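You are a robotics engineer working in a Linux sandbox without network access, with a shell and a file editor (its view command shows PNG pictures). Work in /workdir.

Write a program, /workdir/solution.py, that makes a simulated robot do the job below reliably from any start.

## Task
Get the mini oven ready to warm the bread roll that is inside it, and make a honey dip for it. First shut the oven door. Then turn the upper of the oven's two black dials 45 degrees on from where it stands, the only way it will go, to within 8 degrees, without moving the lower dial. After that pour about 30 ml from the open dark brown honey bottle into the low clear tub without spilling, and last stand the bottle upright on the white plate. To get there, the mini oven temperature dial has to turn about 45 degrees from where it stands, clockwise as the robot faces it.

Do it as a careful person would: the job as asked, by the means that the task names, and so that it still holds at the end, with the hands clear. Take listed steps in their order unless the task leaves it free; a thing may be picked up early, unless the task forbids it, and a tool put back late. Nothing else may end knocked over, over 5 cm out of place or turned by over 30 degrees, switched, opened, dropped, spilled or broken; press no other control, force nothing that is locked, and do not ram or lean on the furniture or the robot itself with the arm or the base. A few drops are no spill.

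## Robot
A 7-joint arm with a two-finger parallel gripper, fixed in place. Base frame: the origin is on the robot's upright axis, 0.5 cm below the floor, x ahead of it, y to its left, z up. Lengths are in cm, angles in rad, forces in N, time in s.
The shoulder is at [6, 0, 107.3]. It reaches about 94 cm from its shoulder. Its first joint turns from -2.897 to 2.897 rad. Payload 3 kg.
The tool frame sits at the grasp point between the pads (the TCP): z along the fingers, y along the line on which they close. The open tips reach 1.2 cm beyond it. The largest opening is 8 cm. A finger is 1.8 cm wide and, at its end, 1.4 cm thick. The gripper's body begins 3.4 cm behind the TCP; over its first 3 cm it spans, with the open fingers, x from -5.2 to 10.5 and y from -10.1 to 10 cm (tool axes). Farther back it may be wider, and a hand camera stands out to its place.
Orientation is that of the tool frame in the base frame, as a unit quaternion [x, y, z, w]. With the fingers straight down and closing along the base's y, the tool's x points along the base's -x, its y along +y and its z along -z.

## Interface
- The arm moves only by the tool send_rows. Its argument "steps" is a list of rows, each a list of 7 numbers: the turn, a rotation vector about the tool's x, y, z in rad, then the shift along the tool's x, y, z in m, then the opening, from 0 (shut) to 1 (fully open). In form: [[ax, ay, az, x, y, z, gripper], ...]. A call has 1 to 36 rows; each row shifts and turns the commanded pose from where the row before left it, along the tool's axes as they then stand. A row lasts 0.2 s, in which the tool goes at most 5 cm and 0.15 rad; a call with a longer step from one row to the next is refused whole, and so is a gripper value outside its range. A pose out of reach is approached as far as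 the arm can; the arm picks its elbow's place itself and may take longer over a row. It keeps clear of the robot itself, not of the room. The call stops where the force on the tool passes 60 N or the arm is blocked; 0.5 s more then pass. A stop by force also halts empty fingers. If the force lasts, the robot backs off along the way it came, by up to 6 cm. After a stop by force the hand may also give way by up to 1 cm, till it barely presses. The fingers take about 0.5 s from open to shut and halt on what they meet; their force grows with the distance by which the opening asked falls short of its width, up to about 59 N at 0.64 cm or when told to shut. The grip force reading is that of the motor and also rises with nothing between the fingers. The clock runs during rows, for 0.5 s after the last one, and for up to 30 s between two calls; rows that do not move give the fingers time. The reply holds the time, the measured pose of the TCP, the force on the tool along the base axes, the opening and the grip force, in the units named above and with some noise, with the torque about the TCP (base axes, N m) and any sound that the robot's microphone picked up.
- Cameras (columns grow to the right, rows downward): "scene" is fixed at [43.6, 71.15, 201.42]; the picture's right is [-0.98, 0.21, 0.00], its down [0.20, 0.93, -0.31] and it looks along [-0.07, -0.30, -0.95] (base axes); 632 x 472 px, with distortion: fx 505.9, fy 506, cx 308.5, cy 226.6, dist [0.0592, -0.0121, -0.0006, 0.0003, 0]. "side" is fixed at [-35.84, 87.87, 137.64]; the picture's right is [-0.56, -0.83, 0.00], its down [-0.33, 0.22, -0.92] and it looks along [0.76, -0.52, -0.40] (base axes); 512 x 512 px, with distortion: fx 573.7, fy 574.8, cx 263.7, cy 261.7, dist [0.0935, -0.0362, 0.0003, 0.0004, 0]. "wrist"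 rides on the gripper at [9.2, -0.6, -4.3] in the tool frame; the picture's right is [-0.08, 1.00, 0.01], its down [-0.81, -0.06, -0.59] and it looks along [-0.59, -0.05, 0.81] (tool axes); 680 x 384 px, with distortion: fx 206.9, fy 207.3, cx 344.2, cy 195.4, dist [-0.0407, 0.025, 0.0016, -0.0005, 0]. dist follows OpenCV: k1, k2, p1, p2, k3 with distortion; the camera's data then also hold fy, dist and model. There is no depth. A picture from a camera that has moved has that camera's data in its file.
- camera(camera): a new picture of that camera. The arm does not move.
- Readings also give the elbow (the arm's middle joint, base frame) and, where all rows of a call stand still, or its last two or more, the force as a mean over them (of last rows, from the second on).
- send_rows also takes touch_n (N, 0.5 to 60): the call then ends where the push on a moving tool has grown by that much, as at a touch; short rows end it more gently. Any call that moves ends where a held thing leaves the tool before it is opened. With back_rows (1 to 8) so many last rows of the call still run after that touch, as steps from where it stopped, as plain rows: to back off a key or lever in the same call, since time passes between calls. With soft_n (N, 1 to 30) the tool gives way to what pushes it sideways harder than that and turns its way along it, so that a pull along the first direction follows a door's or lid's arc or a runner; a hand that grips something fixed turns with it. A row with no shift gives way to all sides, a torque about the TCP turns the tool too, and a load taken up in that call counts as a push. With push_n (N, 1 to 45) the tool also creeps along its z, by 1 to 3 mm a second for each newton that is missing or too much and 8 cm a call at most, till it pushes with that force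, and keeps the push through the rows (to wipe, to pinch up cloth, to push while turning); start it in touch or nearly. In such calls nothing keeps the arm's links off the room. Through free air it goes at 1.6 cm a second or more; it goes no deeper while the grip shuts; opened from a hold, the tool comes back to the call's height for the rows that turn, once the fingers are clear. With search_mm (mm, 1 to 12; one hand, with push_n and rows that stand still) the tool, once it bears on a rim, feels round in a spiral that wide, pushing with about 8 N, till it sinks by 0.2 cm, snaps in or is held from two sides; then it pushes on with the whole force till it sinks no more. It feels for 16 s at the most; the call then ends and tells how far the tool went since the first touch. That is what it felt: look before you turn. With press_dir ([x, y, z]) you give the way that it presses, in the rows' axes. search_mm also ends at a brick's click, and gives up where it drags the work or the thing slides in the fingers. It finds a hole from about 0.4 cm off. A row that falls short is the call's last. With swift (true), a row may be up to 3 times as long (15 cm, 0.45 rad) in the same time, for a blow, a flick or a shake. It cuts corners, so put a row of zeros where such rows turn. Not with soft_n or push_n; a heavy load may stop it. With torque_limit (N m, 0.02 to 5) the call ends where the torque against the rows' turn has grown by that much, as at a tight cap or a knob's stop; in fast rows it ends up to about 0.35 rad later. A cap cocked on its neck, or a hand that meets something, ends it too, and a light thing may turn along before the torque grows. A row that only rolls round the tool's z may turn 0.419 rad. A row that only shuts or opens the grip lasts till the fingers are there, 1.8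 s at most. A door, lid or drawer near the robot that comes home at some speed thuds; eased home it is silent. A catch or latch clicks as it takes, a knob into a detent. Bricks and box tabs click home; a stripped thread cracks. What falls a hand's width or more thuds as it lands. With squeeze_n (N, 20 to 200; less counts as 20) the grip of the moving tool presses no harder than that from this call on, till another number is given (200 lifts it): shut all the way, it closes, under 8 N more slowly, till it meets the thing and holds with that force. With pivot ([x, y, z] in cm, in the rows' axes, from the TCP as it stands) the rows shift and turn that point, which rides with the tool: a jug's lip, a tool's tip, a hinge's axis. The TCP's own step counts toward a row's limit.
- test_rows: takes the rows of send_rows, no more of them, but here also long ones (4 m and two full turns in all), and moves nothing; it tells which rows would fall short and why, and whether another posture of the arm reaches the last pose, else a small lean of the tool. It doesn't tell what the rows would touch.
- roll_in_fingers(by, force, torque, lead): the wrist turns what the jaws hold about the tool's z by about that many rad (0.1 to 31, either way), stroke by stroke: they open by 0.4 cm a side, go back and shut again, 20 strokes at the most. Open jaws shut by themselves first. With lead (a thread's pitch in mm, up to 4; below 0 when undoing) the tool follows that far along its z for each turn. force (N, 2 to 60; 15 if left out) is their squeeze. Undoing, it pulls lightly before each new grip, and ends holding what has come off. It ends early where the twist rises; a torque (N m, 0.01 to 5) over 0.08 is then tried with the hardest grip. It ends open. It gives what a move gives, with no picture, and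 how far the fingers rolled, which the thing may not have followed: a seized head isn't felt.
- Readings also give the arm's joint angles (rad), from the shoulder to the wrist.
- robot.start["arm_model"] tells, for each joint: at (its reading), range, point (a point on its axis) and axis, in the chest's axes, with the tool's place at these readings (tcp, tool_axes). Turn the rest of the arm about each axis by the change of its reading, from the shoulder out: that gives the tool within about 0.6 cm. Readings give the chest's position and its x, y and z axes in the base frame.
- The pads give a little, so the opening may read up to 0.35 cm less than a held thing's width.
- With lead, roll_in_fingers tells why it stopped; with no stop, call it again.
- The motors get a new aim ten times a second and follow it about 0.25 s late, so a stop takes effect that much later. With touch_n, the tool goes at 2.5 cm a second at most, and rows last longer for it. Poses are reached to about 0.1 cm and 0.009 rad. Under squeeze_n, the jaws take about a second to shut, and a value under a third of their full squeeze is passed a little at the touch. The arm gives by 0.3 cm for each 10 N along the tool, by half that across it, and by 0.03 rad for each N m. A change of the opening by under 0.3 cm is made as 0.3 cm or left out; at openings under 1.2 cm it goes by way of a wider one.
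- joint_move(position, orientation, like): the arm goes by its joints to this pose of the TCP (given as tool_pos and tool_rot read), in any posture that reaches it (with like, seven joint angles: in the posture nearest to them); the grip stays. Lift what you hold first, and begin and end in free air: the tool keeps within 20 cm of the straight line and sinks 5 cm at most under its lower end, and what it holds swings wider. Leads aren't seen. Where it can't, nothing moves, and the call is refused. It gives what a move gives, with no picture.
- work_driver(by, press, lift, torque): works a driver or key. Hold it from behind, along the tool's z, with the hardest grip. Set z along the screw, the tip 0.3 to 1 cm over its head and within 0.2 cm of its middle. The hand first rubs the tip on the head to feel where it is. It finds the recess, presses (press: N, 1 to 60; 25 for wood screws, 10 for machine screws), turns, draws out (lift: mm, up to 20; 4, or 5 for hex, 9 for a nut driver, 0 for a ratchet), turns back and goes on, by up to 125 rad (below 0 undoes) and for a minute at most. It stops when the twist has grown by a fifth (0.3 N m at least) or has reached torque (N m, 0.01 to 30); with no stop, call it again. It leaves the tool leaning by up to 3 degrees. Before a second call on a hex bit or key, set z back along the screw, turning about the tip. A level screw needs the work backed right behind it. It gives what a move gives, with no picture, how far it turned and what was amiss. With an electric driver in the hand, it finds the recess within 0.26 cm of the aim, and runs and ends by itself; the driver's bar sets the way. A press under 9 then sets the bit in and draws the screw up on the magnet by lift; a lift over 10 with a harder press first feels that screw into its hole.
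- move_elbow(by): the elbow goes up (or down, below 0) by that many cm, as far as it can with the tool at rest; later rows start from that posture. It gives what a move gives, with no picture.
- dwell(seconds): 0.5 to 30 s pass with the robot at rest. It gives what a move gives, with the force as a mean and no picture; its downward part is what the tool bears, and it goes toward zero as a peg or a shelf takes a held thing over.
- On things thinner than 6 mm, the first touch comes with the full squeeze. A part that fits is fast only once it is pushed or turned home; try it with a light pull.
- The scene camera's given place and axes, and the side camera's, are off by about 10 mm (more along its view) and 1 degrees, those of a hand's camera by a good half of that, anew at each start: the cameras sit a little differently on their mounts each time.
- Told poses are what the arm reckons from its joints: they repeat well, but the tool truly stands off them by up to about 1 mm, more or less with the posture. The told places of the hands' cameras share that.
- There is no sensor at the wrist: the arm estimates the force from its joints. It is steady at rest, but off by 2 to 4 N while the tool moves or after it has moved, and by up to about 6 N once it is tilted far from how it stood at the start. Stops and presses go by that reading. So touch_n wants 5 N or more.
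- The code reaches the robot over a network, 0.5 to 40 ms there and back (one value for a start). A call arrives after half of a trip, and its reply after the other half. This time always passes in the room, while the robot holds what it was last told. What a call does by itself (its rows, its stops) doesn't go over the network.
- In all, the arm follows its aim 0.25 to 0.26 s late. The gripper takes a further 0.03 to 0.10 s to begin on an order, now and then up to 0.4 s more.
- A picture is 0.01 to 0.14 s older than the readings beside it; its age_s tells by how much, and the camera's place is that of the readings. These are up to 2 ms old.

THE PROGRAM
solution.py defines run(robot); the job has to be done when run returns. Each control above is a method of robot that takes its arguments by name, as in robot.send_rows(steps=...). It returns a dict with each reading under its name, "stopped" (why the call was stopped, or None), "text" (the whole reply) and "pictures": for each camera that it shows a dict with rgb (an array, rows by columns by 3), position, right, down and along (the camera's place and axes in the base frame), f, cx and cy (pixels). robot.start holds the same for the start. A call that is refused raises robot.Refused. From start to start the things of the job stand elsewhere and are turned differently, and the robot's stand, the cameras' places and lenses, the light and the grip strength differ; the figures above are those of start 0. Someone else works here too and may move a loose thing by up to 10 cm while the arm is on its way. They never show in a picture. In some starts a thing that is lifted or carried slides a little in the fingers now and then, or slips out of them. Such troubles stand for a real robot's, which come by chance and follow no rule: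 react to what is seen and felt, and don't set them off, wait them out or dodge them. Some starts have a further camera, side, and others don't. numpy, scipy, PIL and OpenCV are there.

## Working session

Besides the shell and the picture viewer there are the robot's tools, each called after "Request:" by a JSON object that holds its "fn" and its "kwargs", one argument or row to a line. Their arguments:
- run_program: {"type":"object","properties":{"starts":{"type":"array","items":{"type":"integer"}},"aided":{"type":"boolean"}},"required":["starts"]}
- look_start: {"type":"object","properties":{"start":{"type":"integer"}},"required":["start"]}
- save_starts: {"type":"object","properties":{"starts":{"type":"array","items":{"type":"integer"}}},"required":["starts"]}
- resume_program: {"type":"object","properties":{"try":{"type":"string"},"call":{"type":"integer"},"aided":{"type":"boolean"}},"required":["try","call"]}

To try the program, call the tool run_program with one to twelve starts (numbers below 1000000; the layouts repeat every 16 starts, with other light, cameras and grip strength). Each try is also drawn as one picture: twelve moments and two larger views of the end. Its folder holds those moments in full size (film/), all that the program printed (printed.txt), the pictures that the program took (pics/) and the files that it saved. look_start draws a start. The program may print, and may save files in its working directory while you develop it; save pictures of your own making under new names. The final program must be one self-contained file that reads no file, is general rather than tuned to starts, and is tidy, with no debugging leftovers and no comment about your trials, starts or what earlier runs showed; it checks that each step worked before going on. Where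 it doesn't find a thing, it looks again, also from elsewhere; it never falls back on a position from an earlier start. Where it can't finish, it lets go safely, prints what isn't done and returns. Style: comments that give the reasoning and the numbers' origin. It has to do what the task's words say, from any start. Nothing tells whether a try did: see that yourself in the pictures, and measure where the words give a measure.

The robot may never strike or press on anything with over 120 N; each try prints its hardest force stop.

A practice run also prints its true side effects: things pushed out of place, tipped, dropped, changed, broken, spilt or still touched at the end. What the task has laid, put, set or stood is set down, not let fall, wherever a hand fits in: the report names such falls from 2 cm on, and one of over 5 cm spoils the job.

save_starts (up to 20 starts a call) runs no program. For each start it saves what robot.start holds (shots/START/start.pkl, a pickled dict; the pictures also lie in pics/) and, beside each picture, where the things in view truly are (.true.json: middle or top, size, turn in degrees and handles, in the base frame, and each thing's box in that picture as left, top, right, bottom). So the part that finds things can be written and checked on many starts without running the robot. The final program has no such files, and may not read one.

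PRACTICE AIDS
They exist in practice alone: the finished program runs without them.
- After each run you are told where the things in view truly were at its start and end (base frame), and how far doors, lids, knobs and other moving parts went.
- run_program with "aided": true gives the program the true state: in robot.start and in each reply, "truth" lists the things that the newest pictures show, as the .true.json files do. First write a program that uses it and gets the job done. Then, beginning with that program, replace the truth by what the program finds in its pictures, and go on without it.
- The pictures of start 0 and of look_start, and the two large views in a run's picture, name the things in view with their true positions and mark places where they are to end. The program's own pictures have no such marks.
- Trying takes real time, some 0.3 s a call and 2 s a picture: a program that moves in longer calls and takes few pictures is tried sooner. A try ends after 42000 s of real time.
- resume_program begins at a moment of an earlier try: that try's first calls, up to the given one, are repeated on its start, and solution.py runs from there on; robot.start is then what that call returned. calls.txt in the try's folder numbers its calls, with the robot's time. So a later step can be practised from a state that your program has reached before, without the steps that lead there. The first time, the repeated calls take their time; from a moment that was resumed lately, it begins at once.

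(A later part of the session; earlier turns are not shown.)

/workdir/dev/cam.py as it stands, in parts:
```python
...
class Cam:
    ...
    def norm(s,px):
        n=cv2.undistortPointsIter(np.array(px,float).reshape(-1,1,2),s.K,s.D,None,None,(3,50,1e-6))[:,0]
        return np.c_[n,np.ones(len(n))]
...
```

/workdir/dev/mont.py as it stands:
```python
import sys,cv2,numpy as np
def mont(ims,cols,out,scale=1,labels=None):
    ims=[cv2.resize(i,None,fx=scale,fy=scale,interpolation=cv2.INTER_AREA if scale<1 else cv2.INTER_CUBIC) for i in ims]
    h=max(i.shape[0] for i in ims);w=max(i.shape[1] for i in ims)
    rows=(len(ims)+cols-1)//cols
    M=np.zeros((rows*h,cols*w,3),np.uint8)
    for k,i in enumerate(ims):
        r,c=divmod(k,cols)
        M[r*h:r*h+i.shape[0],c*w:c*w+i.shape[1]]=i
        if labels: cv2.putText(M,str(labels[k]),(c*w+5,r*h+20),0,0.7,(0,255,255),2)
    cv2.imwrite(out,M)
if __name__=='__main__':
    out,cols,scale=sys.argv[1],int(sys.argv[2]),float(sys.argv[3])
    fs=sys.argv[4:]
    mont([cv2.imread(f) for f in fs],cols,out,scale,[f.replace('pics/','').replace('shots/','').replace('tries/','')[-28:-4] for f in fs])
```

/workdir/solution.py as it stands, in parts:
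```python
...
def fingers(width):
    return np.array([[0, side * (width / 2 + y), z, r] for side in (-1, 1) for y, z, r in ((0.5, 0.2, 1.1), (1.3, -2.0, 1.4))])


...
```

View /workdir/viz/a.png

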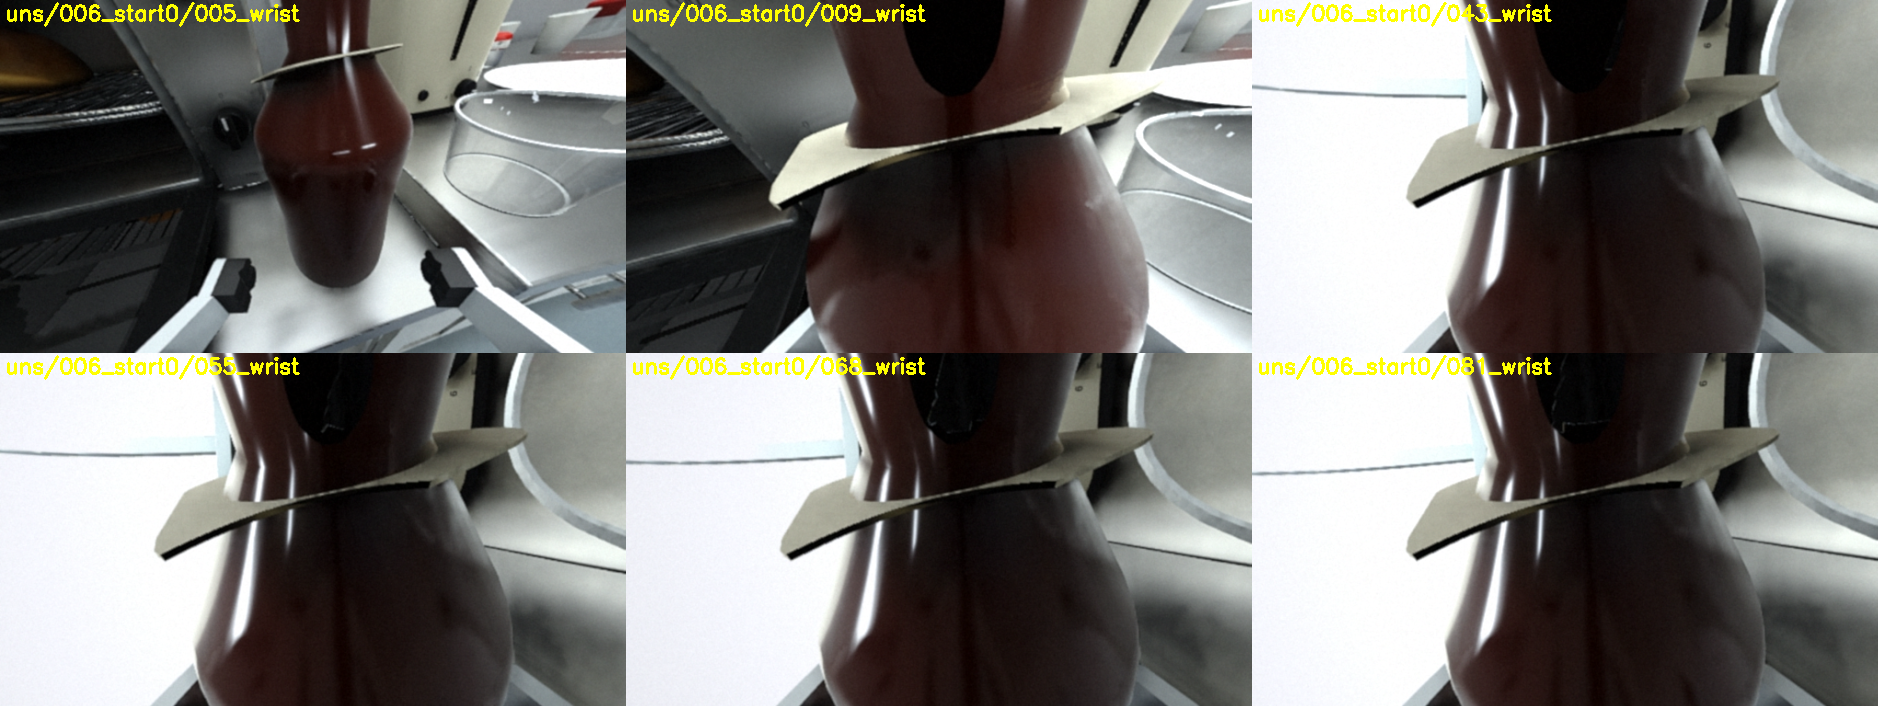

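```bash
cd /workdir && python3 - <<'E'
import cv2,sys,glob
sys.path.insert(0,'/workdir/dev')
from mont import mont
fs=sorted(glob.glob('/workdir/runs/006_start0/pics/*scene.png'))[1:]+sorted(glob.glob('/workdir/runs/005_start0/pics/*scene.png'))[1:]
mont([cv2.imread(f)[195:315,205:325] for f in fs],5,'/workdir/viz/a.png',3)
E
```

```text
(no output)
```

View /workdir/viz/a.png

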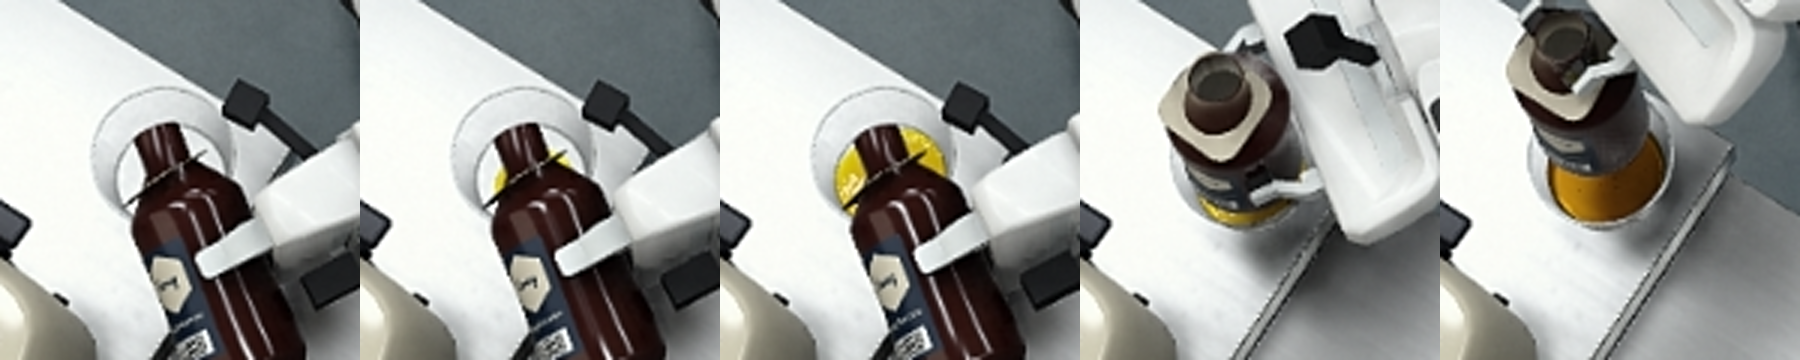

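```bash
cd /workdir && mkdir -p src
cat > src/a_arm.py <<'E'
import itertools
from dataclasses import dataclass, field

import cv2
import numpy as np
from scipy import ndimage
from scipy.optimize import least_squares
from scipy.spatial.transform import Rotation

UP = np.array([0.0, 0.0, 1.0])


class Trouble(Exception):
    """A step can't be done, or its check says that it didn't work."""


# ---------------------------------------------------------------- poses

def unit(v):
    v = np.asarray(v, float)
    return v / np.linalg.norm(v, axis=-1, keepdims=True)


def level(v):
    """The horizontal part of a vector."""
    return np.asarray(v, float) * (1, 1, 0)


def rot(vec):
    return cv2.Rodrigues(np.asarray(vec, float))[0]


def rotvec(R):
    return Rotation.from_matrix(R).as_rotvec()


def pose(R, p):
    T = np.eye(4)
    T[:3, :3], T[:3, 3] = R, p
    return T


def inv(T):
    return pose(T[:3, :3].T, -T[:3, :3].T @ T[:3, 3])


def apply(T, points):
    return np.asarray(points, float) @ T[:3, :3].T + T[:3, 3]


def shifted(T, by):
    return pose(T[:3, :3], T[:3, 3] + by)


def backed(T, by):
    """The pose drawn back along the fingers."""
    return shifted(T, -by * T[:3, 2])


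def turned(T, vec, about):
    R = rot(vec)
    return pose(R @ T[:3, :3], about + R @ (T[:3, 3] - about))


def aim(z, x):
    """Axes with the given z, and with x as near to the given one as can be."""
    z = unit(z)
    x = unit(np.asarray(x, float) - np.dot(x, z) * z)
    return np.column_stack([x, np.cross(z, x), z])


def facing(yaw, pitch):
    """Tool axes in the oven's frame: camera on top, fingers toward the oven,
    then swung left by yaw and dipped by pitch (degrees)."""
    return rot(UP * np.radians(yaw)) @ rot([-np.radians(pitch), 0, 0]) @ aim([0, 1, 0], UP)


# ---------------------------------------------------------------- the arm

class Kinematics:
    """The arm's joint model, worked for many postures at once."""

    def __init__(self, start):
        model = start["arm_model"]
        chest = pose(np.array(start["chest axes"]).T, start["chest position"])
        self.zero = np.array(model["at"])
        self.low, self.high = np.array(model["range"]).T
        self.points = apply(chest, model["point"])
        self.axes = unit(np.array(model["axis"]) @ chest[:3, :3].T)
        x, _, z = model["tool_axes"]
        self.tool = pose(chest[:3, :3] @ aim(z, x), apply(chest, model["tcp"]))
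        self.shoulder = self.points[1]

    def forward(self, q):
        """Tool axes, TCP, and a point and an axis for each joint."""
        q = np.atleast_2d(q)
        R, t = np.tile(np.eye(3), (len(q), 1, 1)), np.zeros((len(q), 3))
        points, axes = np.empty((2, len(q), 7, 3))
        for j in range(7):
            points[:, j], axes[:, j] = R @ self.points[j] + t, R @ self.axes[j]
            K = np.cross(np.eye(3), self.axes[j])
            a = (q[:, j] - self.zero[j])[:, None, None]
            R = R @ (np.eye(3) + np.sin(a) * K + (1 - np.cos(a)) * (K @ K))
            t = points[:, j] - R @ self.points[j]
        return R @ self.tool[:3, :3], R @ self.tool[:3, 3] + t, points, axes

    def solve(self, q, R_goal, p_goal, rounds):
        """Least joint motion toward the goal, which is how the arm follows rows.
        Gives the postures and what is still missing (1 = 1 rad or 30 cm)."""
        for done in range(rounds + 1):
            R, p, points, axes = self.forward(q)
            miss = np.hstack([(p_goal - p) / 30, rotvec(R_goal @ R.transpose(0, 2, 1))])
            if done == rounds:
                return q, np.linalg.norm(miss, axis=1)
            Jt = np.concatenate([np.cross(axes, p[:, None] - points) / 30, axes], 2)
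            damped = Jt.transpose(0, 2, 1) @ Jt + 1e-3 * np.eye(6)
            step = (Jt @ np.linalg.solve(damped, miss[..., None]))[..., 0]
            step *= np.minimum(1, 0.5 / (np.abs(step).max(1, keepdims=True) + 1e-9))
            q = np.clip(q + step, self.low, self.high)

    def margin(self, q):
        return np.minimum(q - self.low, self.high - q).min(-1)


class Arm:
    """Moves the tool through poses given in the base frame."""

    def __init__(self, robot):
        self.robot = robot
        self.kin = Kinematics(robot.start)
        self.reply = robot.start
        self.opening = 1.0

    @property
    def tool(self):
        return pose(Rotation.from_quat(self.reply["tool_rot"]).as_matrix(), self.reply["tool_pos"])

    @property
    def joints(self):
        return np.array(self.reply["joint angles"])

    @property
    def width(self):
        return self.reply["width"]

    def rows(self, poses, step, turn):
        rows, at = [], self.tool
        for goal in poses:
            spin, shift = rotvec(at[:3, :3].T @ goal[:3, :3]), goal[:3, 3] - at[:3, 3]
            n = int(max(np.linalg.norm(shift) / step, np.linalg.norm(spin) / turn)) + 1
            for k in range(n):
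                axes = at[:3, :3] @ rot(spin * k / n)
                rows.append((spin / n).tolist() + (axes.T @ shift / n / 100).tolist() + [self.opening])
            at = goal
        return rows

    def try_move(self, *poses, step=3.0, turn=0.1, **options):
        """Straight through the poses, at most step cm and turn rad a row. False if stopped."""
        rows = self.rows(poses, step, turn)
        for k in range(0, len(rows), 36):
            self.reply = self.robot.send_rows(steps=rows[k:k + 36], **options)
            if self.reply["stopped"]:
                return False
        return True

    def move(self, *poses, **options):
        """A move through free air: it has to arrive."""
        if not self.try_move(*poses, **options):
            raise Trouble(f"the arm was stopped on its way ({self.reply['stopped']})")
        miss = inv(self.tool) @ poses[-1]
        if np.linalg.norm(miss[:3, 3]) > 1.0 or np.linalg.norm(rotvec(miss[:3, :3])) > 0.06:
            raise Trouble("the arm fell short of a pose")

    def swing(self, goal, posture):
        self.reply = self.robot.joint_move(
            position=goal[:3, 3].tolist(), like=posture.tolist(),
            orientation=Rotation.from_matrix(goal[:3, :3]).as_quat().tolist())
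        if self.reply["stopped"]:
            raise Trouble(f"the arm was stopped on its way ({self.reply['stopped']})")

    def jaws(self, width, squeeze=200):
        self.opening = width / 8
        self.reply = self.robot.send_rows(steps=[[0] * 6 + [self.opening]] * 3, squeeze_n=squeeze)

    def rest(self, seconds):
        """Waits, and gives the mean force on the tool."""
        self.reply = self.robot.dwell(seconds=seconds)
        return np.array(self.reply["mean force"])

E
cat > src/b_plan.py <<'E'

# ---------------------------------------------------------------- shapes

# The things' shapes, measured in pictures. All of them are multiplied by one scale,
# which is found anew from the oven's size. The oven's frame has its origin on the
# door's hinge, x to the right along the hinge, y into the oven and z up.
OVEN_LOW, OVEN_HIGH = (-21.9, -0.3, -2.2), (21.5, 30.2, 23.4)
DOOR_LEFT, DOOR_RIGHT, DOOR_HEIGHT, DOOR_THICK = -21.5, 13.75, 23.2, 1.0
BAR, BAR_RADIUS, BAR_HALF = np.array([-4.2, -4.35, 21.55]), 0.6, 13.0   # handle of the shut door
DIAL, LOWER_DIAL = np.array([18.1, -0.35, 17.05]), np.array([18.1, -0.35, 7.2])
DIAL_RADIUS, DIAL_DRUM, DIAL_FIN = 1.5, 1.1, 2.15   # drum and fin stand out this far
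BOTTLE_HEIGHT, BODY_RADIUS, NECK_RADIUS = 17.7, 3.8, 1.55
TUB_HEIGHT, TUB_RADIUS = 6.0, 4.9
PLATE_HEIGHT, PLATE_RADIUS = 2.0, 9.9

# The hand as balls (x, y, z, radius in the tool frame): its body and the body's corners,
# the box under it, the camera on its stalk, and the wrist with its side grip.
HAND = np.array(
    [[0, y, -5.6, 2.2] for y in np.linspace(-8, 8, 9)]
    + [[0, y, -8.3, 2.6] for y in np.linspace(-7.8, 7.8, 5)]
    + [[x, y, -4.4, 1.0] for x in (-1, 1) for y in (-9, -3, 0, 3, 9)]
    + [[-3.9, y, z, 1.6] for y in (-1, 1) for z in (-6.2, -8.4)]
    + [[9.2, 0, -5.5, 2.0], [6.5, 0, -7.0, 1.0], [4.5, 0, -8.2, 1.0]])
WRIST = np.array([[0, 0, -12.5, 4.5], [-4.6, -4.6, -12.3, 2.8], [0, 0, -17, 4.6], [0, 0, -22, 5.0]])
NOTHING = np.empty((0, 4))


def finger_balls(width):
    return np.array([[0, side * (width / 2 + y), z, r]
                     for side in (-1, 1) for y, z, r in ((0.5, 0.2, 1.1), (1.3, -2.0, 1.4))])


def bottle_balls(held, scale):
    """The bottle as balls; held is the pose of its foot in the tool frame."""
    balls = np.array([[0, 0, z, r] for z, r in ((3.9, 3.9), (7, 3.8), (10.5, 4.0), (13.8, 3.3))]
                     + [[2.6 * np.cos(a), 2.6 * np.sin(a), 1.1, 1.4] for a in np.arange(6) * np.pi / 3]) * scale
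    return np.column_stack([apply(held, balls[:, :3]), balls[:, 3]])


def link_balls(points, axes):
    """Centres and radii of balls over the upper arm, elbow, forearm and wrist joint."""
    shoulder, elbow, wrist = points[:, 1], points[:, 3], points[:, 4]
    upper, hinge, fore, side = (axes[:, j] for j in (2, 3, 4, 5))
    centres = [shoulder + 19 * upper, shoulder + 26 * upper, elbow + 5.5 * hinge, elbow - 5.5 * hinge,
               wrist - 32 * fore, wrist - 24 * fore, wrist - 16 * fore + 5 * side,
               wrist - 9 * fore + 9 * side, wrist + 7.5 * side, wrist]
    return np.stack(centres, 1), np.array([6, 6, 5.8, 5.8, 6, 6, 4, 3.5, 5.3, 5.3])


def box_gap(p, low, high):
    out = np.maximum(np.asarray(low) - p, p - high)
    return np.linalg.norm(np.maximum(out, 0), axis=-1) + np.minimum(out.max(-1), 0)


def can_gap(p, foot, radius, height):
    flat = np.stack([np.hypot(p[..., 0] - foot[0], p[..., 1] - foot[1]), p[..., 2] - foot[2]], -1)
    return box_gap(flat, (-radius, 0), (radius, height))


def door_turn(degrees):
    """Takes points of the shut door to where they are at that opening."""
    return rot([np.radians(degrees), 0, 0])


@dataclass
class Kitchen:
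    """What is known of the workplace. Loose things are given by the middle of their foot."""
    oven: np.ndarray = None
    scale: float = 1.0
    door: float = 0.0
    bottle: np.ndarray = None
    tub: np.ndarray = None
    plate: np.ndarray = None
    toaster: np.ndarray = None      # the point on the counter under its lever

    def at(self, points):
        """From the oven's frame at scale 1 to the base frame."""
        return apply(self.oven, np.asarray(points, float) * self.scale)

    def local(self, points):
        return apply(inv(self.oven), points) / self.scale

    def axes(self, yaw, pitch):
        return self.oven[:3, :3] @ facing(yaw, pitch)

    def gap(self, points, ignore=()):
        """Distance from each point to the nearest thing."""
        p = self.local(points)
        on_door = p @ door_turn(self.door)
        x, y, top = self.local(self.toaster)
        bottle, tub, plate = self.local([self.bottle, self.tub, self.plate])
        drum = np.array([DIAL_RADIUS, DIAL_FIN, DIAL_RADIUS])
        bar = np.array([BAR_HALF, BAR_RADIUS, BAR_RADIUS])
        parts = {
            "oven": [(box_gap, p, OVEN_LOW, OVEN_HIGH), (box_gap, p, LOWER_DIAL - drum, LOWER_DIAL + drum)],
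            "dial": [(box_gap, p, DIAL - drum, DIAL + drum)],
            "door": [(box_gap, on_door, (DOOR_LEFT, -DOOR_THICK, 0), (DOOR_RIGHT, 0, DOOR_HEIGHT)),
                     (box_gap, on_door, BAR - bar, BAR + bar)],
            # The oven's counter, and the toaster's, which begins half way between the two.
            "counter": [(box_gap, p, (-28, -16, -99), (x, 99, OVEN_LOW[2])),
                        (box_gap, p, ((OVEN_HIGH[0] + x) / 2 - 0.5, -17.5, -99), (300, 99, top))],
            "toaster": [(box_gap, p, (x - 9, y + 5, top), (x + 9, y + 31, top + 21)),
                        (box_gap, p, (x - 7, y + 1.7, top), (x + 7, y + 31, top + 20.5)),
                        (box_gap, p, (x - 2.5, y - 1.5, top), (x + 4, y + 3, top + 16.5))],
            # Other people's things stand behind the plate and beyond it: keep out of there.
            "others": [(box_gap, p, (x, max(plate[1] + PLATE_RADIUS, 10), top), (300, 99, top + 30)),
                       (box_gap, p, (plate[0] + PLATE_RADIUS, -17.5, top), (300, 99, top + 5)),
                       (box_gap, p, (plate[0] + 25, -17.5, top), (300, 99, top + 30))],
            "plate": [(can_gap, p, plate, PLATE_RADIUS, PLATE_HEIGHT)],
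            "tub": [(can_gap, p, tub, TUB_RADIUS + 0.1, TUB_HEIGHT)],
            "bottle": [(can_gap, p, bottle, BODY_RADIUS, 12.8), (can_gap, p, bottle, 3.3, 15.4),
                       (can_gap, p, bottle, NECK_RADIUS, BOTTLE_HEIGHT)],
        }
        return self.scale * np.min([shape(*args) for name, shapes in parts.items() if name not in ignore
                                    for shape, *args in shapes], 0)


# ---------------------------------------------------------------- planning

@dataclass
class Way:
    """One way of doing a stage: the poses that the tool passes through."""
    poses: list
    cost: float = 0.0
    detail: object = None


@dataclass
class Leg:
    """What holds on the stretch up to a pose: the balls that ride on the hand,
    and the things that may be touched."""
    load: np.ndarray = field(default_factory=lambda: finger_balls(8))
    ignore: tuple = ()


class Planner:
    """Picks, among ways of doing a step, one that the joints allow and that leaves most room."""
    LEAST = np.array([0.5, 1.0, 0.04])     # to the kitchen (cm), to the robot itself (cm), to a joint's end (rad)
    AMPLE = np.array([3.0, 4.0, 0.35])
    WEIGHT = np.array([4.0, 1.0, 1.0])

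    def __init__(self, arm, kitchen):
        self.arm, self.kin, self.kitchen = arm, arm.kin, kitchen

    def room(self, q, leg):
        """For each posture, the three kinds of room in the order of LEAST."""
        R, p, points, axes = self.kin.forward(q)
        links, link_radii = link_balls(points, axes)
        riding = np.vstack([WRIST, HAND, leg.load])
        balls = np.concatenate([links, p[:, None] + riding[:, :3] @ R.transpose(0, 2, 1)], 1)
        radii = np.r_[link_radii, riding[:, 3]]
        kitchen = self.kitchen.gap(balls, leg.ignore) - radii
        # The robot's own stand: its top plate, its mast and the head on the mast.
        stand = np.min([box_gap(balls, (-18, -12, 0), (18, 22, 74)), can_gap(balls, (-14, 18, 74), 3, 90),
                        can_gap(balls, (-14, 18, 148), 15, 30)], 0) - radii
        outer, hand, fore = slice(6, None), slice(len(link_radii) + len(WRIST), None), slice(5, 9)
        column = np.min([can_gap(balls[:, outer], self.kin.shoulder - 34 * UP, 7.5, 34)]
                        + [np.linalg.norm(balls[:, outer] - self.kin.shoulder - side * axes[:, 1:2], axis=-1) - 6.5
                           for side in (-7, 7)], 0) - radii[outer]
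        forearm = (np.linalg.norm(balls[:, fore, None] - balls[:, None, hand], axis=-1)
                   - radii[fore, None] - radii[hand])
        own = np.min([stand.min(1), column.min(1), forearm.min((1, 2))], 0)
        return np.column_stack([kitchen.min(1), own, self.kin.margin(q)])

    def follow(self, q, poses, legs):
        """Runs each posture through its poses. Gives the last postures and a cost (inf if it fails)."""
        q, least, travel = q.copy(), np.tile(self.AMPLE, (len(q), 1)), np.zeros(len(q))
        live = np.arange(len(q))
        for k, leg in enumerate(legs):
            R, p = self.kin.forward(q)[:2]
            spin, shift = rotvec(R.transpose(0, 2, 1) @ poses[:, k, :3, :3]), poses[:, k, :3, 3] - p
            count = np.ceil(np.maximum(np.linalg.norm(shift, axis=1) / 3, np.linalg.norm(spin, axis=1) / 0.16) + 1e-6)
            for i in range(1, int(count.max()) + 1):
                now = live[count[live] >= i]
                if not len(now):
                    break
                part = i / count[now, None]
                R_goal = R[now] @ Rotation.from_rotvec(spin[now] * part).as_matrix()
                new, miss = self.kin.solve(q[now], R_goal, p[now] + shift[now] * part, 2)
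                travel[now] += np.linalg.norm(new - q[now], axis=1)
                q[now], least[now] = new, np.minimum(least[now], self.room(new, leg))
                live = np.setdiff1d(live, now[(miss > 0.015) | (least[now] < self.LEAST).any(1)])
        cost = np.full(len(q), np.inf)
        cost[live] = (1 - least[live] / self.AMPLE) ** 2 @ self.WEIGHT + 0.03 * travel[live]
        return q, cost

    def entries(self, first, leg, tries):
        """Postures at the first poses to which the joints can swing straight and in free air."""
        here = self.arm.joints
        way = np.repeat(np.arange(len(first)), tries)
        goal = first[way]
        # Guesses with the elbow up and the first joint roughly toward the goal.
        q = np.random.default_rng(0).uniform([-1, -0.8, -1, 1.5, -2.5, 0, -3.4], [1, 0.8, 1, 2.7, 2.5, 2, 1.8],
                                             (len(way), 7))
        q[:, 0] += np.arctan2(goal[:, 1, 3] - self.kin.shoulder[1], goal[:, 0, 3] - self.kin.shoulder[0])
        q[::tries] = here
        q, miss = self.kin.solve(q, goal[:, :3, :3], goal[:, :3, 3], 25)
        good = miss < 0.003
        # A swing may stray from its line, so it gets twice the ample room, or what there is at its ends.
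        need = np.minimum(np.minimum(self.room(q, leg), self.room(here, leg)) * 0.8, (2 * self.AMPLE[0], 2.5, 0))
        for part in np.linspace(0, 1, 14)[1:-1]:
            good &= (self.room(here + part * (q - here), leg) >= need).all(1)
        return way[good], q[good], 0.05 * np.linalg.norm(q[good] - here, axis=1)

    def search(self, stages, swing):
        """Beam search through stages, each (ways, legs). With swing, the arm may take any posture
        at the first pose. Gives (cost, first posture, first stage's way) for the best few."""
        ways, legs = stages[0]
        if swing:
            first = np.array([w.poses[0] for w in ways])
            choice, q, cost = self.entries(first, legs[0], int(np.clip(500 // len(ways), 4, 40)))
        else:
            choice, q, cost = np.arange(len(ways)), np.tile(self.arm.joints, (len(ways), 1)), np.zeros(len(ways))
        origins, origin = [(posture, ways[k]) for posture, k in zip(q, choice)], np.arange(len(q))
        for n, (ways, legs) in enumerate(stages):
            if not len(q):
                break
            if n:
                choice = np.tile(np.arange(len(ways)), len(q))
                q, cost, origin = (np.repeat(a, len(ways), 0) for a in (q, cost, origin))
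            q, more = self.follow(q, np.array([w.poses for w in ways])[choice], legs)
            cost = cost + more + np.array([w.cost for w in ways])[choice]
            best = np.argsort(cost)[:min(20, np.isfinite(cost).sum())]
            q, cost, origin = q[best], cost[best], origin[best]
        return [(c, *origins[k]) for c, k in zip(cost, origin)]

    def enter(self, plans, what):
        """Swings the arm to the first pose of the best plan that the robot accepts, and gives its way."""
        for _, posture, way in sorted(plans, key=lambda plan: plan[0]):
            try:
                self.arm.swing(way.poses[0], posture)
                return way
            except self.arm.robot.Refused:
                continue
        raise Trouble(f"the arm has no clear way to {what}")

E
cat > dev/e4.py <<'E'
import pickle, time
np.set_printoptions(precision=2, suppress=True, linewidth=200)
def truth(reply): return {t["name"]: t for t in reply["truth"]}
def true_kitchen(tr):
    D=tr["mini oven door"];u = unit(D["axis"]);f = lambda t: np.array([*t["centre"][:2], t["foot_top_z"][0]])
    k=Kitchen(pose(np.column_stack([u, np.cross(UP, u), UP]), D["pivot"]), tr["side plate"]["size"][0] / 20, D['now'], f(tr["honey bottle"]), f(tr["portion tub"]), f(tr["side plate"]))
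    k.toaster=k.at([43.8,.7,k.local(k.tub)[2]]);return k

def door_stage(k):
    def under_bar(angle, yaw, pitch, along):
        R = k.axes(yaw, pitch)
        return pose(R, k.at(door_turn(angle) @ BAR + (along, 0, 0)) - R @ [0.9 + BAR_RADIUS, 0, -0.8])
    ways = []
    angles = np.linspace(k.door, 0, 12)
    for yaw, pitch, along in itertools.product((-8, 0, 8), (5, 15, 25), (-6, 0, 4)):
        arc = [under_bar(a, yaw, np.interp(a, (20, 88), (45, pitch)), along) for a in angles]
        below = shifted(arc[0], -2 * arc[0][:3, 0])
        out = shifted(below, -7 * k.oven[:3, 1])
        ways.append(Way([shifted(out, 14 * UP), out, below] + arc + [shifted(arc[-1], -6 * k.oven[:3, 1])],
                        0.02 * abs(yaw) + 0.01 * abs(pitch - 10) + 0.01 * abs(along), (yaw, pitch, along)))
    tips = finger_balls(0)
    return ways, [Leg(tips)] * 2 + [Leg(tips, ("door",))] * 14

def dial_stage(k, sweep=45):
    axis = k.oven[:3, 1]
    ways = []
    for roll, pitch in itertools.product(range(-180, 180, 10), range(-50, 51, 10)):
        stand_off = 1.2 * np.cos(np.radians(pitch)) + 0.9 * abs(np.sin(np.radians(pitch))) + 0.25
        grip = turned(pose(k.axes(0, pitch), k.at(DIAL) - stand_off * axis), axis * np.radians(roll), k.at(DIAL))
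        if grip[2,2]>0.01: continue
        end = turned(grip, axis * np.radians(sweep), k.at(DIAL))
        ways.append(Way([shifted(backed(grip, 6), 6 * UP), backed(grip, 3), grip, end, backed(end, 3), shifted(backed(end, 6), 6 * UP)], 0.005 * abs(pitch), (roll, pitch)))
    tips = finger_balls(5)
    return ways, [Leg(tips), Leg(tips, ("dial",))] + [Leg(NOTHING, ("dial",))] * 3 + [Leg(tips, ("dial",))]
E
cat > dev/e5.py <<'E'
def run(robot):
    arm=Arm(robot);k=true_kitchen(truth(robot.start));P=Planner(arm,k)
    def show(n,c='scene'):
        t=truth(robot.camera(camera=c)); print(n,arm.reply['time'],arm.reply['force'],arm.reply['moment'],arm.width,arm.reply['stopped'],arm.reply.get('sound'),[t[x]['now'] for x in ('mini oven door','mini oven temperature dial') if x in t],[l for l in arm.reply['text'].split('\n') if 'ound' in l or 'heard' in l])
    t=time.time();plans=P.search([door_stage(k)],True);print(time.time()-t,[(round(c,2),w.detail) for c,q,w in plans[:3]])
    arm.jaws(0);w=P.enter(plans,'door')
    arm.move(*w.poses[1:3]);show('below','wrist')
    for i,T in enumerate(w.poses[3:-1]):
        arm.try_move(T,step=1); show(88-8*i)
    arm.try_move(shifted(T,1.5*k.oven[:3,1]),step=.2,touch_n=15);show('press'); print(k.local(arm.tool[:3,3])-k.local(T[:3,3]))
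    arm.move(w.poses[-1]);show('off','wrist');k.door=0
    arm.move(pose(k.axes(0,10),k.at([10,-16,22])));show('look','wrist')
    arm.move(pose(k.axes(-20,20),k.at([2,-14,25])));show('look','wrist')
    t=time.time();plans=P.search([dial_stage(k)],True);print(time.time()-t,[(round(c,2),w.detail) for c,q,w in plans[:12:2]])
    arm.jaws(5);w=P.enter(plans,'dial')
    arm.move(w.poses[1]);show('pre','wrist')
    arm.move(w.poses[2],step=.5);show('at','wrist')
    arm.jaws(0,30);show('grip','wrist')
    arm.try_move(w.poses[3],turn=.05);show('turned','wrist')
    arm.jaws(5);arm.move(*w.poses[4:]);show('off','wrist')
E
cat src/a_arm.py src/b_plan.py dev/e4.py dev/e5.py > solution.py
```

```text
(no output)
```

Request:
{"fn": "run_program", "kwargs": {
  "starts": [0,3,6,7],
  "aided": true
}}

```text
start 0: the program crashed; ended at 32 s after 37 calls; force stops 0; side effects: none; picture: runs/007_start0/film.png
truly, at the start (base frame, cm): mini oven door middle [15.4, 68.9, 88.3], turned to 88.0 degrees (shut 0.0, open 88.0); mini oven temperature dial middle [39.1, 60.8, 105.3], turned to 0.0 degrees (shut 0.0, open 270.0); honey bottle middle [38.0, 50.1, 94.7], turned 160.0 degrees; portion tub middle [48.5, 38.9, 92.7], turned -37.0 degrees; side plate middle [76.9, 29.2, 90.7], turned 52.0 degrees
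truly, at the end (base frame, cm): mini oven door middle [24.1, 77.7, 100.3], turned to -0.0 degrees (shut 0.0, open 88.0); mini oven temperature dial middle [39.1, 60.8, 105.3], turned to 0.0 degrees (shut 0.0, open 270.0); honey bottle middle [38.0, 50.1, 94.7], turned 160.0 degrees; portion tub middle [48.5, 38.9, 92.7], turned -37.0 degrees; side plate middle [76.9, 29.2, 90.7], turned 52.0 degrees; mini oven timer dial middle [39.1, 60.8, 95.2], turned to -0.0 degrees (shut 0.0, open 270.0)
truly, parts that move: mini oven door turns from 0 (shut) to 88 (open) degrees: 88 at the start, -0 to 88 on the way, -0 at the end; mini oven temperature dial turns from 0 (shut) to 270 (open) degrees: 0 at the start, 0 to 0 on the way, 0 at the end; mini oven timer dial turns from 0 (shut) to 270 (open) degrees: -0 at the start, -0 to -0 on the way, -0 at the end; toaster cancel button slides from 0 (shut) to 2 (open) mm: -0 at the start, -0 to -0 on the way, -0 at the end; toaster browning dial turns from 0 (shut) to 250 (open) degrees: 100 at the start, 100 to 100 on the way, 100 at the end
0.9350330829620361 [(np.float64(0.28), (0, 15, 0)), (np.float64(0.29), (0, 15, 0)), (np.float64(0.29), (0, 5, 0))]
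below 8.1 [-1.2, 1.8, 2.3] [-0.24, 0.18, -0.12] 0.0 None None [88.0, 0.0] []
88 9.2 [-0.9, 1.2, -0.9] [-0.09, 0.01, -0.07] 0.0 None None [87.8, 0.0] []
80 10.6 [-0.1, 2.9, -1.4] [-0.19, 0.1, -0.12] 0.0 None None [79.3, 0.0] []
72 11.9 [-0.7, 2.1, -0.5] [-0.12, -0.01, -0.05] 0.0 None None [71.4, 0.0] []
64 13.2 [0.9, 1.8, -1.4] [-0.1, 0.09, 0.01] 0.0 None None [63.9, 0.0] []
56 14.5 [-2.0, 2.1, 0.0] [-0.08, 0.0, -0.2] 0.0 None None [55.3, 0.0] []
48 15.7 [0.2, 2.0, -1.6] [-0.15, -0.03, -0.06] 0.0 None None [47.5, 0.0] []
40 17.0 [-0.6, 0.7, -1.5] [0.01, 0.02, -0.06] 0.0 None None [39.8, 0.0] []
32 18.3 [-1.2, 0.6, -1.9] [-0.08, -0.17, -0.05] 0.0 None None [31.7, 0.0] []
24 19.6 [-2.1, 0.6, -0.1] [-0.14, -0.09, -0.12] 0.0 None None [23.8, 0.0] []
16 20.9 [0.1, 0.2, -0.2] [0.02, 0.06, 0.08] 0.0 None None [15.6, 0.0] []
8 22.3 [-0.2, 0.8, 1.3] [-0.16, 0.07, 0.0] 0.0 None None [7.7, 0.0] []
0 23.6 [0.0, 0.8, 0.8] [-0.08, 0.13, 0.04] 0.0 None None [-0.0, 0.0] ['heard: click']
press 25.0 [-1.9, -1.5, -1.5] [-0.03, 0.07, 0.03] 0.0 stopped in row 4: the force on the tool changed by as much as was asked; the commanded pose now lies on the row's line, as far along as the tool got None [-0.0, 0.0] []
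[ 0.01  0.03 -0.16]
off 26.1 [-0.3, 1.6, -0.2] [-0.15, -0.06, -0.03] 0.0 None None [-0.0, 0.0] []
look 28.0 [-1.3, 3.1, 1.5] [-0.19, 0.12, -0.34] 0.0 None None [-0.0, 0.0] []
look 29.4 [0.0, -0.4, -0.6] [0.13, -0.03, 0.14] 0.0 None None [-0.0, 0.0] []
1.206683874130249 []
Traceback (most recent call last):
  File "solution.py", line 474, in run
    arm.jaws(5);w=P.enter(plans,'dial')
                  ~~~~~~~^^^^^^^^^^^^^^
  File "solution.py", line 424, in enter
    raise Trouble(f"the arm has no clear way to {what}")
<run_path>.Trouble: the arm has no clear way to dial

start 3: the program ran to its end; ended at 47 s after 49 calls; force stops 0; side effects: none; picture: runs/007_start3/film.png
truly, at the start (base frame, cm): mini oven door middle [57.8, 34.2, 86.6], turned to 88.0 degrees (shut 0.0, open 88.0); mini oven temperature dial middle [69.6, 12.8, 103.3], turned to -0.0 degrees (shut 0.0, open 270.0); honey bottle middle [64.8, 4.7, 92.9], turned -140.0 degrees; portion tub middle [62.2, -11.1, 91.0], turned -86.0 degrees; side plate middle [72.3, -33.1, 89.0], turned 81.0 degrees; mini oven timer dial middle [69.6, 12.8, 93.4], turned to -0.0 degrees (shut 0.0, open 270.0)
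truly, at the end (base frame, cm): mini oven door middle [69.9, 34.9, 98.4], turned to -0.0 degrees (shut 0.0, open 88.0); mini oven temperature dial middle [69.6, 12.8, 103.3], turned to 44.8 degrees (shut 0.0, open 270.0); honey bottle middle [64.8, 4.7, 92.9], turned -140.0 degrees; portion tub middle [62.2, -11.1, 91.0], turned -86.0 degrees; side plate middle [72.3, -33.1, 89.0], turned 81.0 degrees; mini oven timer dial middle [69.6, 12.8, 93.4], turned to -0.0 degrees (shut 0.0, open 270.0); toaster lever middle [85.1, -11.6, 100.2], slid to -0.0 (shut 0.0, open 7.4); toaster browning dial middle [73.8, -15.3, 91.6], turned to 100.0 degrees (shut 0.0, open 250.0); toaster middle [88.4, -11.4, 97.2], turned -87.0 degrees
truly, parts that move: mini oven door turns from 0 (shut) to 88 (open) degrees: 88 at the start, -0 to 88 on the way, -0 at the end; mini oven temperature dial turns from 0 (shut) to 270 (open) degrees: -0 at the start, -0 to 45 on the way, 44.8 at the end; mini oven timer dial turns from 0 (shut) to 270 (open) degrees: -0 at the start, -0 to -0 on the way, -0 at the end; toaster cancel button slides from 0 (shut) to 2 (open) mm: -0 at the start, -0 to -0 on the way, -0 at the end; toaster browning dial turns from 0 (shut) to 250 (open) degrees: 100 at the start, 100 to 100 on the way, 100 at the end; toaster lever slides from 0 (shut) to 74 (open) mm: -0 at the start, -0 to -0 on the way, -0 at the end
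1.3432974815368652 [(np.float64(0.28), (0, 15, 0)), (np.float64(0.28), (0, 15, 0)), (np.float64(0.28), (0, 15, 0))]
below 8.4 [0.1, 0.3, -2.7] [-0.15, -0.28, 0.05] 0.0 None None [88.0, -0.0] []
88 9.5 [-0.9, 1.4, -4.2] [-0.08, -0.35, -0.15] 0.0 None None [88.0, -0.0] []
80 10.8 [-0.7, 0.1, -3.0] [-0.04, -0.35, -0.13] 0.0 None None [79.7, -0.0] []
72 12.0 [-1.9, 1.4, -4.1] [-0.27, -0.48, -0.1] 0.0 None None [72.0, -0.0] []
64 13.3 [-0.1, 1.9, -3.0] [-0.1, -0.29, -0.15] 0.0 None None [63.9, -0.0] []
56 14.6 [-0.9, 1.3, -1.8] [-0.2, -0.22, -0.04] 0.0 None None [56.0, -0.0] []
48 15.9 [-1.3, 0.9, -2.1] [-0.23, -0.21, -0.1] 0.0 None None [47.9, -0.0] []
40 17.3 [-0.2, 0.4, -3.7] [-0.1, -0.39, -0.07] 0.0 None None [40.1, -0.0] []
32 18.6 [0.4, 0.8, -2.2] [-0.15, -0.13, 0.04] 0.0 None None [31.9, -0.0] []
24 19.7 [0.3, 1.2, -1.6] [-0.17, -0.25, -0.1] 0.0 None None [24.2, -0.0] []
16 21.0 [-0.9, 1.1, -2.8] [-0.2, -0.45, -0.25] 0.0 None None [16.1, -0.0] []
8 22.4 [0.0, 0.8, -1.9] [0.01, -0.3, -0.16] 0.0 None None [7.9, -0.0] []
0 23.7 [-0.1, 0.5, -1.4] [-0.23, -0.14, -0.1] 0.0 None None [-0.0, -0.0] ['heard: click']
press 25.1 [0.3, 0.5, -1.8] [-0.11, -0.28, 0.01] 0.0 stopped in row 4: the force on the tool changed by as much as was asked; the commanded pose now lies on the row's line, as far along as the tool got None [-0.0, -0.0] []
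[-0.06  0.16 -0.09]
off 26.4 [0.5, 1.4, -1.1] [-0.07, -0.22, -0.11] 0.0 None None [-0.0, -0.0] []
look 28.3 [0.2, 1.4, -2.5] [-0.1, -0.29, -0.19] 0.0 None None [-0.0, -0.0] []
look 29.8 [-0.2, 0.3, -1.8] [-0.14, -0.47, -0.11] 0.0 None None [-0.0, -0.0] []
1.292053461074829 [(np.float64(2.25), (100, -30)), (np.float64(2.27), (90, -30)), (np.float64(2.36), (110, -30)), (np.float64(2.73), (110, -30))]
pre 37.1 [-1.2, 0.5, -2.2] [-0.27, -0.25, -0.07] 5.02 None None [-0.0, -0.0] []
at 39.0 [-1.3, 0.3, -1.7] [-0.17, -0.38, -0.04] 5.02 None None [-0.0, -0.0] []
grip 41.0 [-1.0, 0.2, -1.6] [-0.15, -0.07, -0.01] 3.14 None None [-0.0, 0.1] []
turned 44.7 [0.1, 1.6, 0.2] [-0.28, -0.41, -0.09] 3.14 None None [-0.0, 45.0] []
off 47.3 [0.3, 0.1, -2.4] [-0.12, -0.47, -0.04] 5.06 None None [-0.0, 44.8] []

start 6: the program crashed; ended at 2 s after 1 calls; force stops 0; side effects: none; picture: runs/007_start6/film.png
truly, at the start (base frame, cm): mini oven door middle [7.6, 71.2, 82.5], turned to 88.0 degrees (shut 0.0, open 88.0); mini oven temperature dial middle [30.8, 65.6, 98.7], turned to -0.0 degrees (shut 0.0, open 270.0); honey bottle middle [28.0, 61.0, 88.5], turned -88.0 degrees; portion tub middle [46.4, 43.4, 86.7], turned 57.0 degrees; side plate middle [70.0, 42.1, 84.7], turned -150.0 degrees
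truly, at the end (base frame, cm): mini oven door middle [7.6, 71.2, 82.5], turned to 88.0 degrees (shut 0.0, open 88.0); mini oven temperature dial middle [30.8, 65.6, 98.7], turned to -0.0 degrees (shut 0.0, open 270.0); honey bottle middle [28.0, 61.0, 88.5], turned -88.0 degrees; portion tub middle [46.4, 43.4, 86.7], turned 57.0 degrees; side plate middle [70.0, 42.1, 84.7], turned -150.0 degrees
truly, parts that move: mini oven door turns from 0 (shut) to 88 (open) degrees: 88 at the start, 88 to 88 on the way, 88 at the end; mini oven temperature dial turns from 0 (shut) to 270 (open) degrees: -0 at the start, -0 to -0 on the way, -0 at the end
0.6262736320495605 []
Traceback (most recent call last):
  File "solution.py", line 465, in run
    arm.jaws(0);w=P.enter(plans,'door')
                  ~~~~~~~^^^^^^^^^^^^^^
  File "solution.py", line 424, in enter
    raise Trouble(f"the arm has no clear way to {what}")
<run_path>.Trouble: the arm has no clear way to door

start 7: the program crashed; ended at 2 s after 1 calls; force stops 0; side effects: none; picture: runs/007_start7/film.png
truly, at the start (base frame, cm): mini oven door middle [34.1, 64.7, 88.7], turned to 88.0 degrees (shut 0.0, open 88.0); mini oven temperature dial middle [45.3, 42.1, 105.8], turned to -0.0 degrees (shut 0.0, open 270.0); honey bottle middle [49.9, 33.9, 95.1], turned 27.0 degrees; portion tub middle [37.6, 14.1, 93.2], turned 91.0 degrees; side plate middle [48.2, -6.8, 91.1], turned -79.0 degrees; toaster lever middle [60.2, 16.3, 104.2], slid to -0.0 (shut 0.0, open 8.5); toaster middle [63.4, 16.3, 100.7], turned -90.0 degrees; toaster browning dial middle [48.8, 13.1, 94.3], turned to 100.0 degrees (shut 0.0, open 250.0); toaster cancel button middle [49.1, 19.3, 94.3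], slid to -0.0 (shut 0.0, open 0.2); toaster plug middle [88.8, 6.2, 109.7], turned -90.0 degrees; mini oven plug middle [88.6, 28.9, 109.7], turned -90.0 degrees; kitchen timer dial middle [67.7, -12.7, 95.0], turned to 0.0 degrees (shut 0.0, open 355.0); kitchen timer middle [67.7, -12.7, 91.9], turned -120.0 degrees; toaster cord middle [85.3, 7.7, 95.2]
truly, at the end (base frame, cm): mini oven door middle [34.1, 64.7, 88.7], turned to 88.0 degrees (shut 0.0, open 88.0); mini oven temperature dial middle [45.3, 42.1, 105.8], turned to -0.0 degrees (shut 0.0, open 270.0); honey bottle middle [49.9, 33.9, 95.1], turned 27.0 degrees; portion tub middle [37.6, 14.1, 93.2], turned 91.0 degrees; side plate middle [48.2, -6.8, 91.1], turned -79.0 degrees; toaster lever middle [60.2, 16.3, 104.2], slid to -0.0 (shut 0.0, open 8.5); toaster middle [63.4, 16.3, 100.7], turned -90.0 degrees; toaster browning dial middle [48.8, 13.1, 94.3], turned to 100.0 degrees (shut 0.0, open 250.0); toaster cancel button middle [49.1, 19.3, 94.3], slid to -0.0 (shut 0.0, open 0.2); toaster plug middle [88.8, 6.2, 109.7], turned -90.0 degrees; mini oven plug middle [88.6, 28.9, 109.7], turned -90.0 degrees; kitchen timer dial middle [67.7, -12.7, 95.0], turned to 0.0 degrees (shut 0.0, open 355.0); kitchen timer middle [67.7, -12.7, 91.9], turned -120.0 degrees; toaster cord middle [85.3, 7.7, 95.2]
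truly, parts that move: mini oven door turns from 0 (shut) to 88 (open) degrees: 88 at the start, 88 to 88 on the way, 88 at the end; mini oven temperature dial turns from 0 (shut) to 270 (open) degrees: -0 at the start, -0 to -0 on the way, -0 at the end; toaster lever slides from 0 (shut) to 85 (open) mm: -0 at the start, -0 to -0 on the way, -0 at the end; toaster browning dial turns from 0 (shut) to 250 (open) degrees: 100 at the start, 100 to 100 on the way, 100 at the end; toaster cancel button slides from 0 (shut) to 2 (open) mm: -0 at the start, -0 to -0 on the way, -0 at the end; kitchen timer dial turns from 0 (shut) to 355 (open) degrees: 0 at the start, 0 to 0 on the way, 0 at the end
0.574702262878418 []
Traceback (most recent call last):
  File "solution.py", line 465, in run
    arm.jaws(0);w=P.enter(plans,'door')
                  ~~~~~~~^^^^^^^^^^^^^^
  File "solution.py", line 424, in enter
    raise Trouble(f"the arm has no clear way to {what}")
<run_path>.Trouble: the arm has no clear way to door
```

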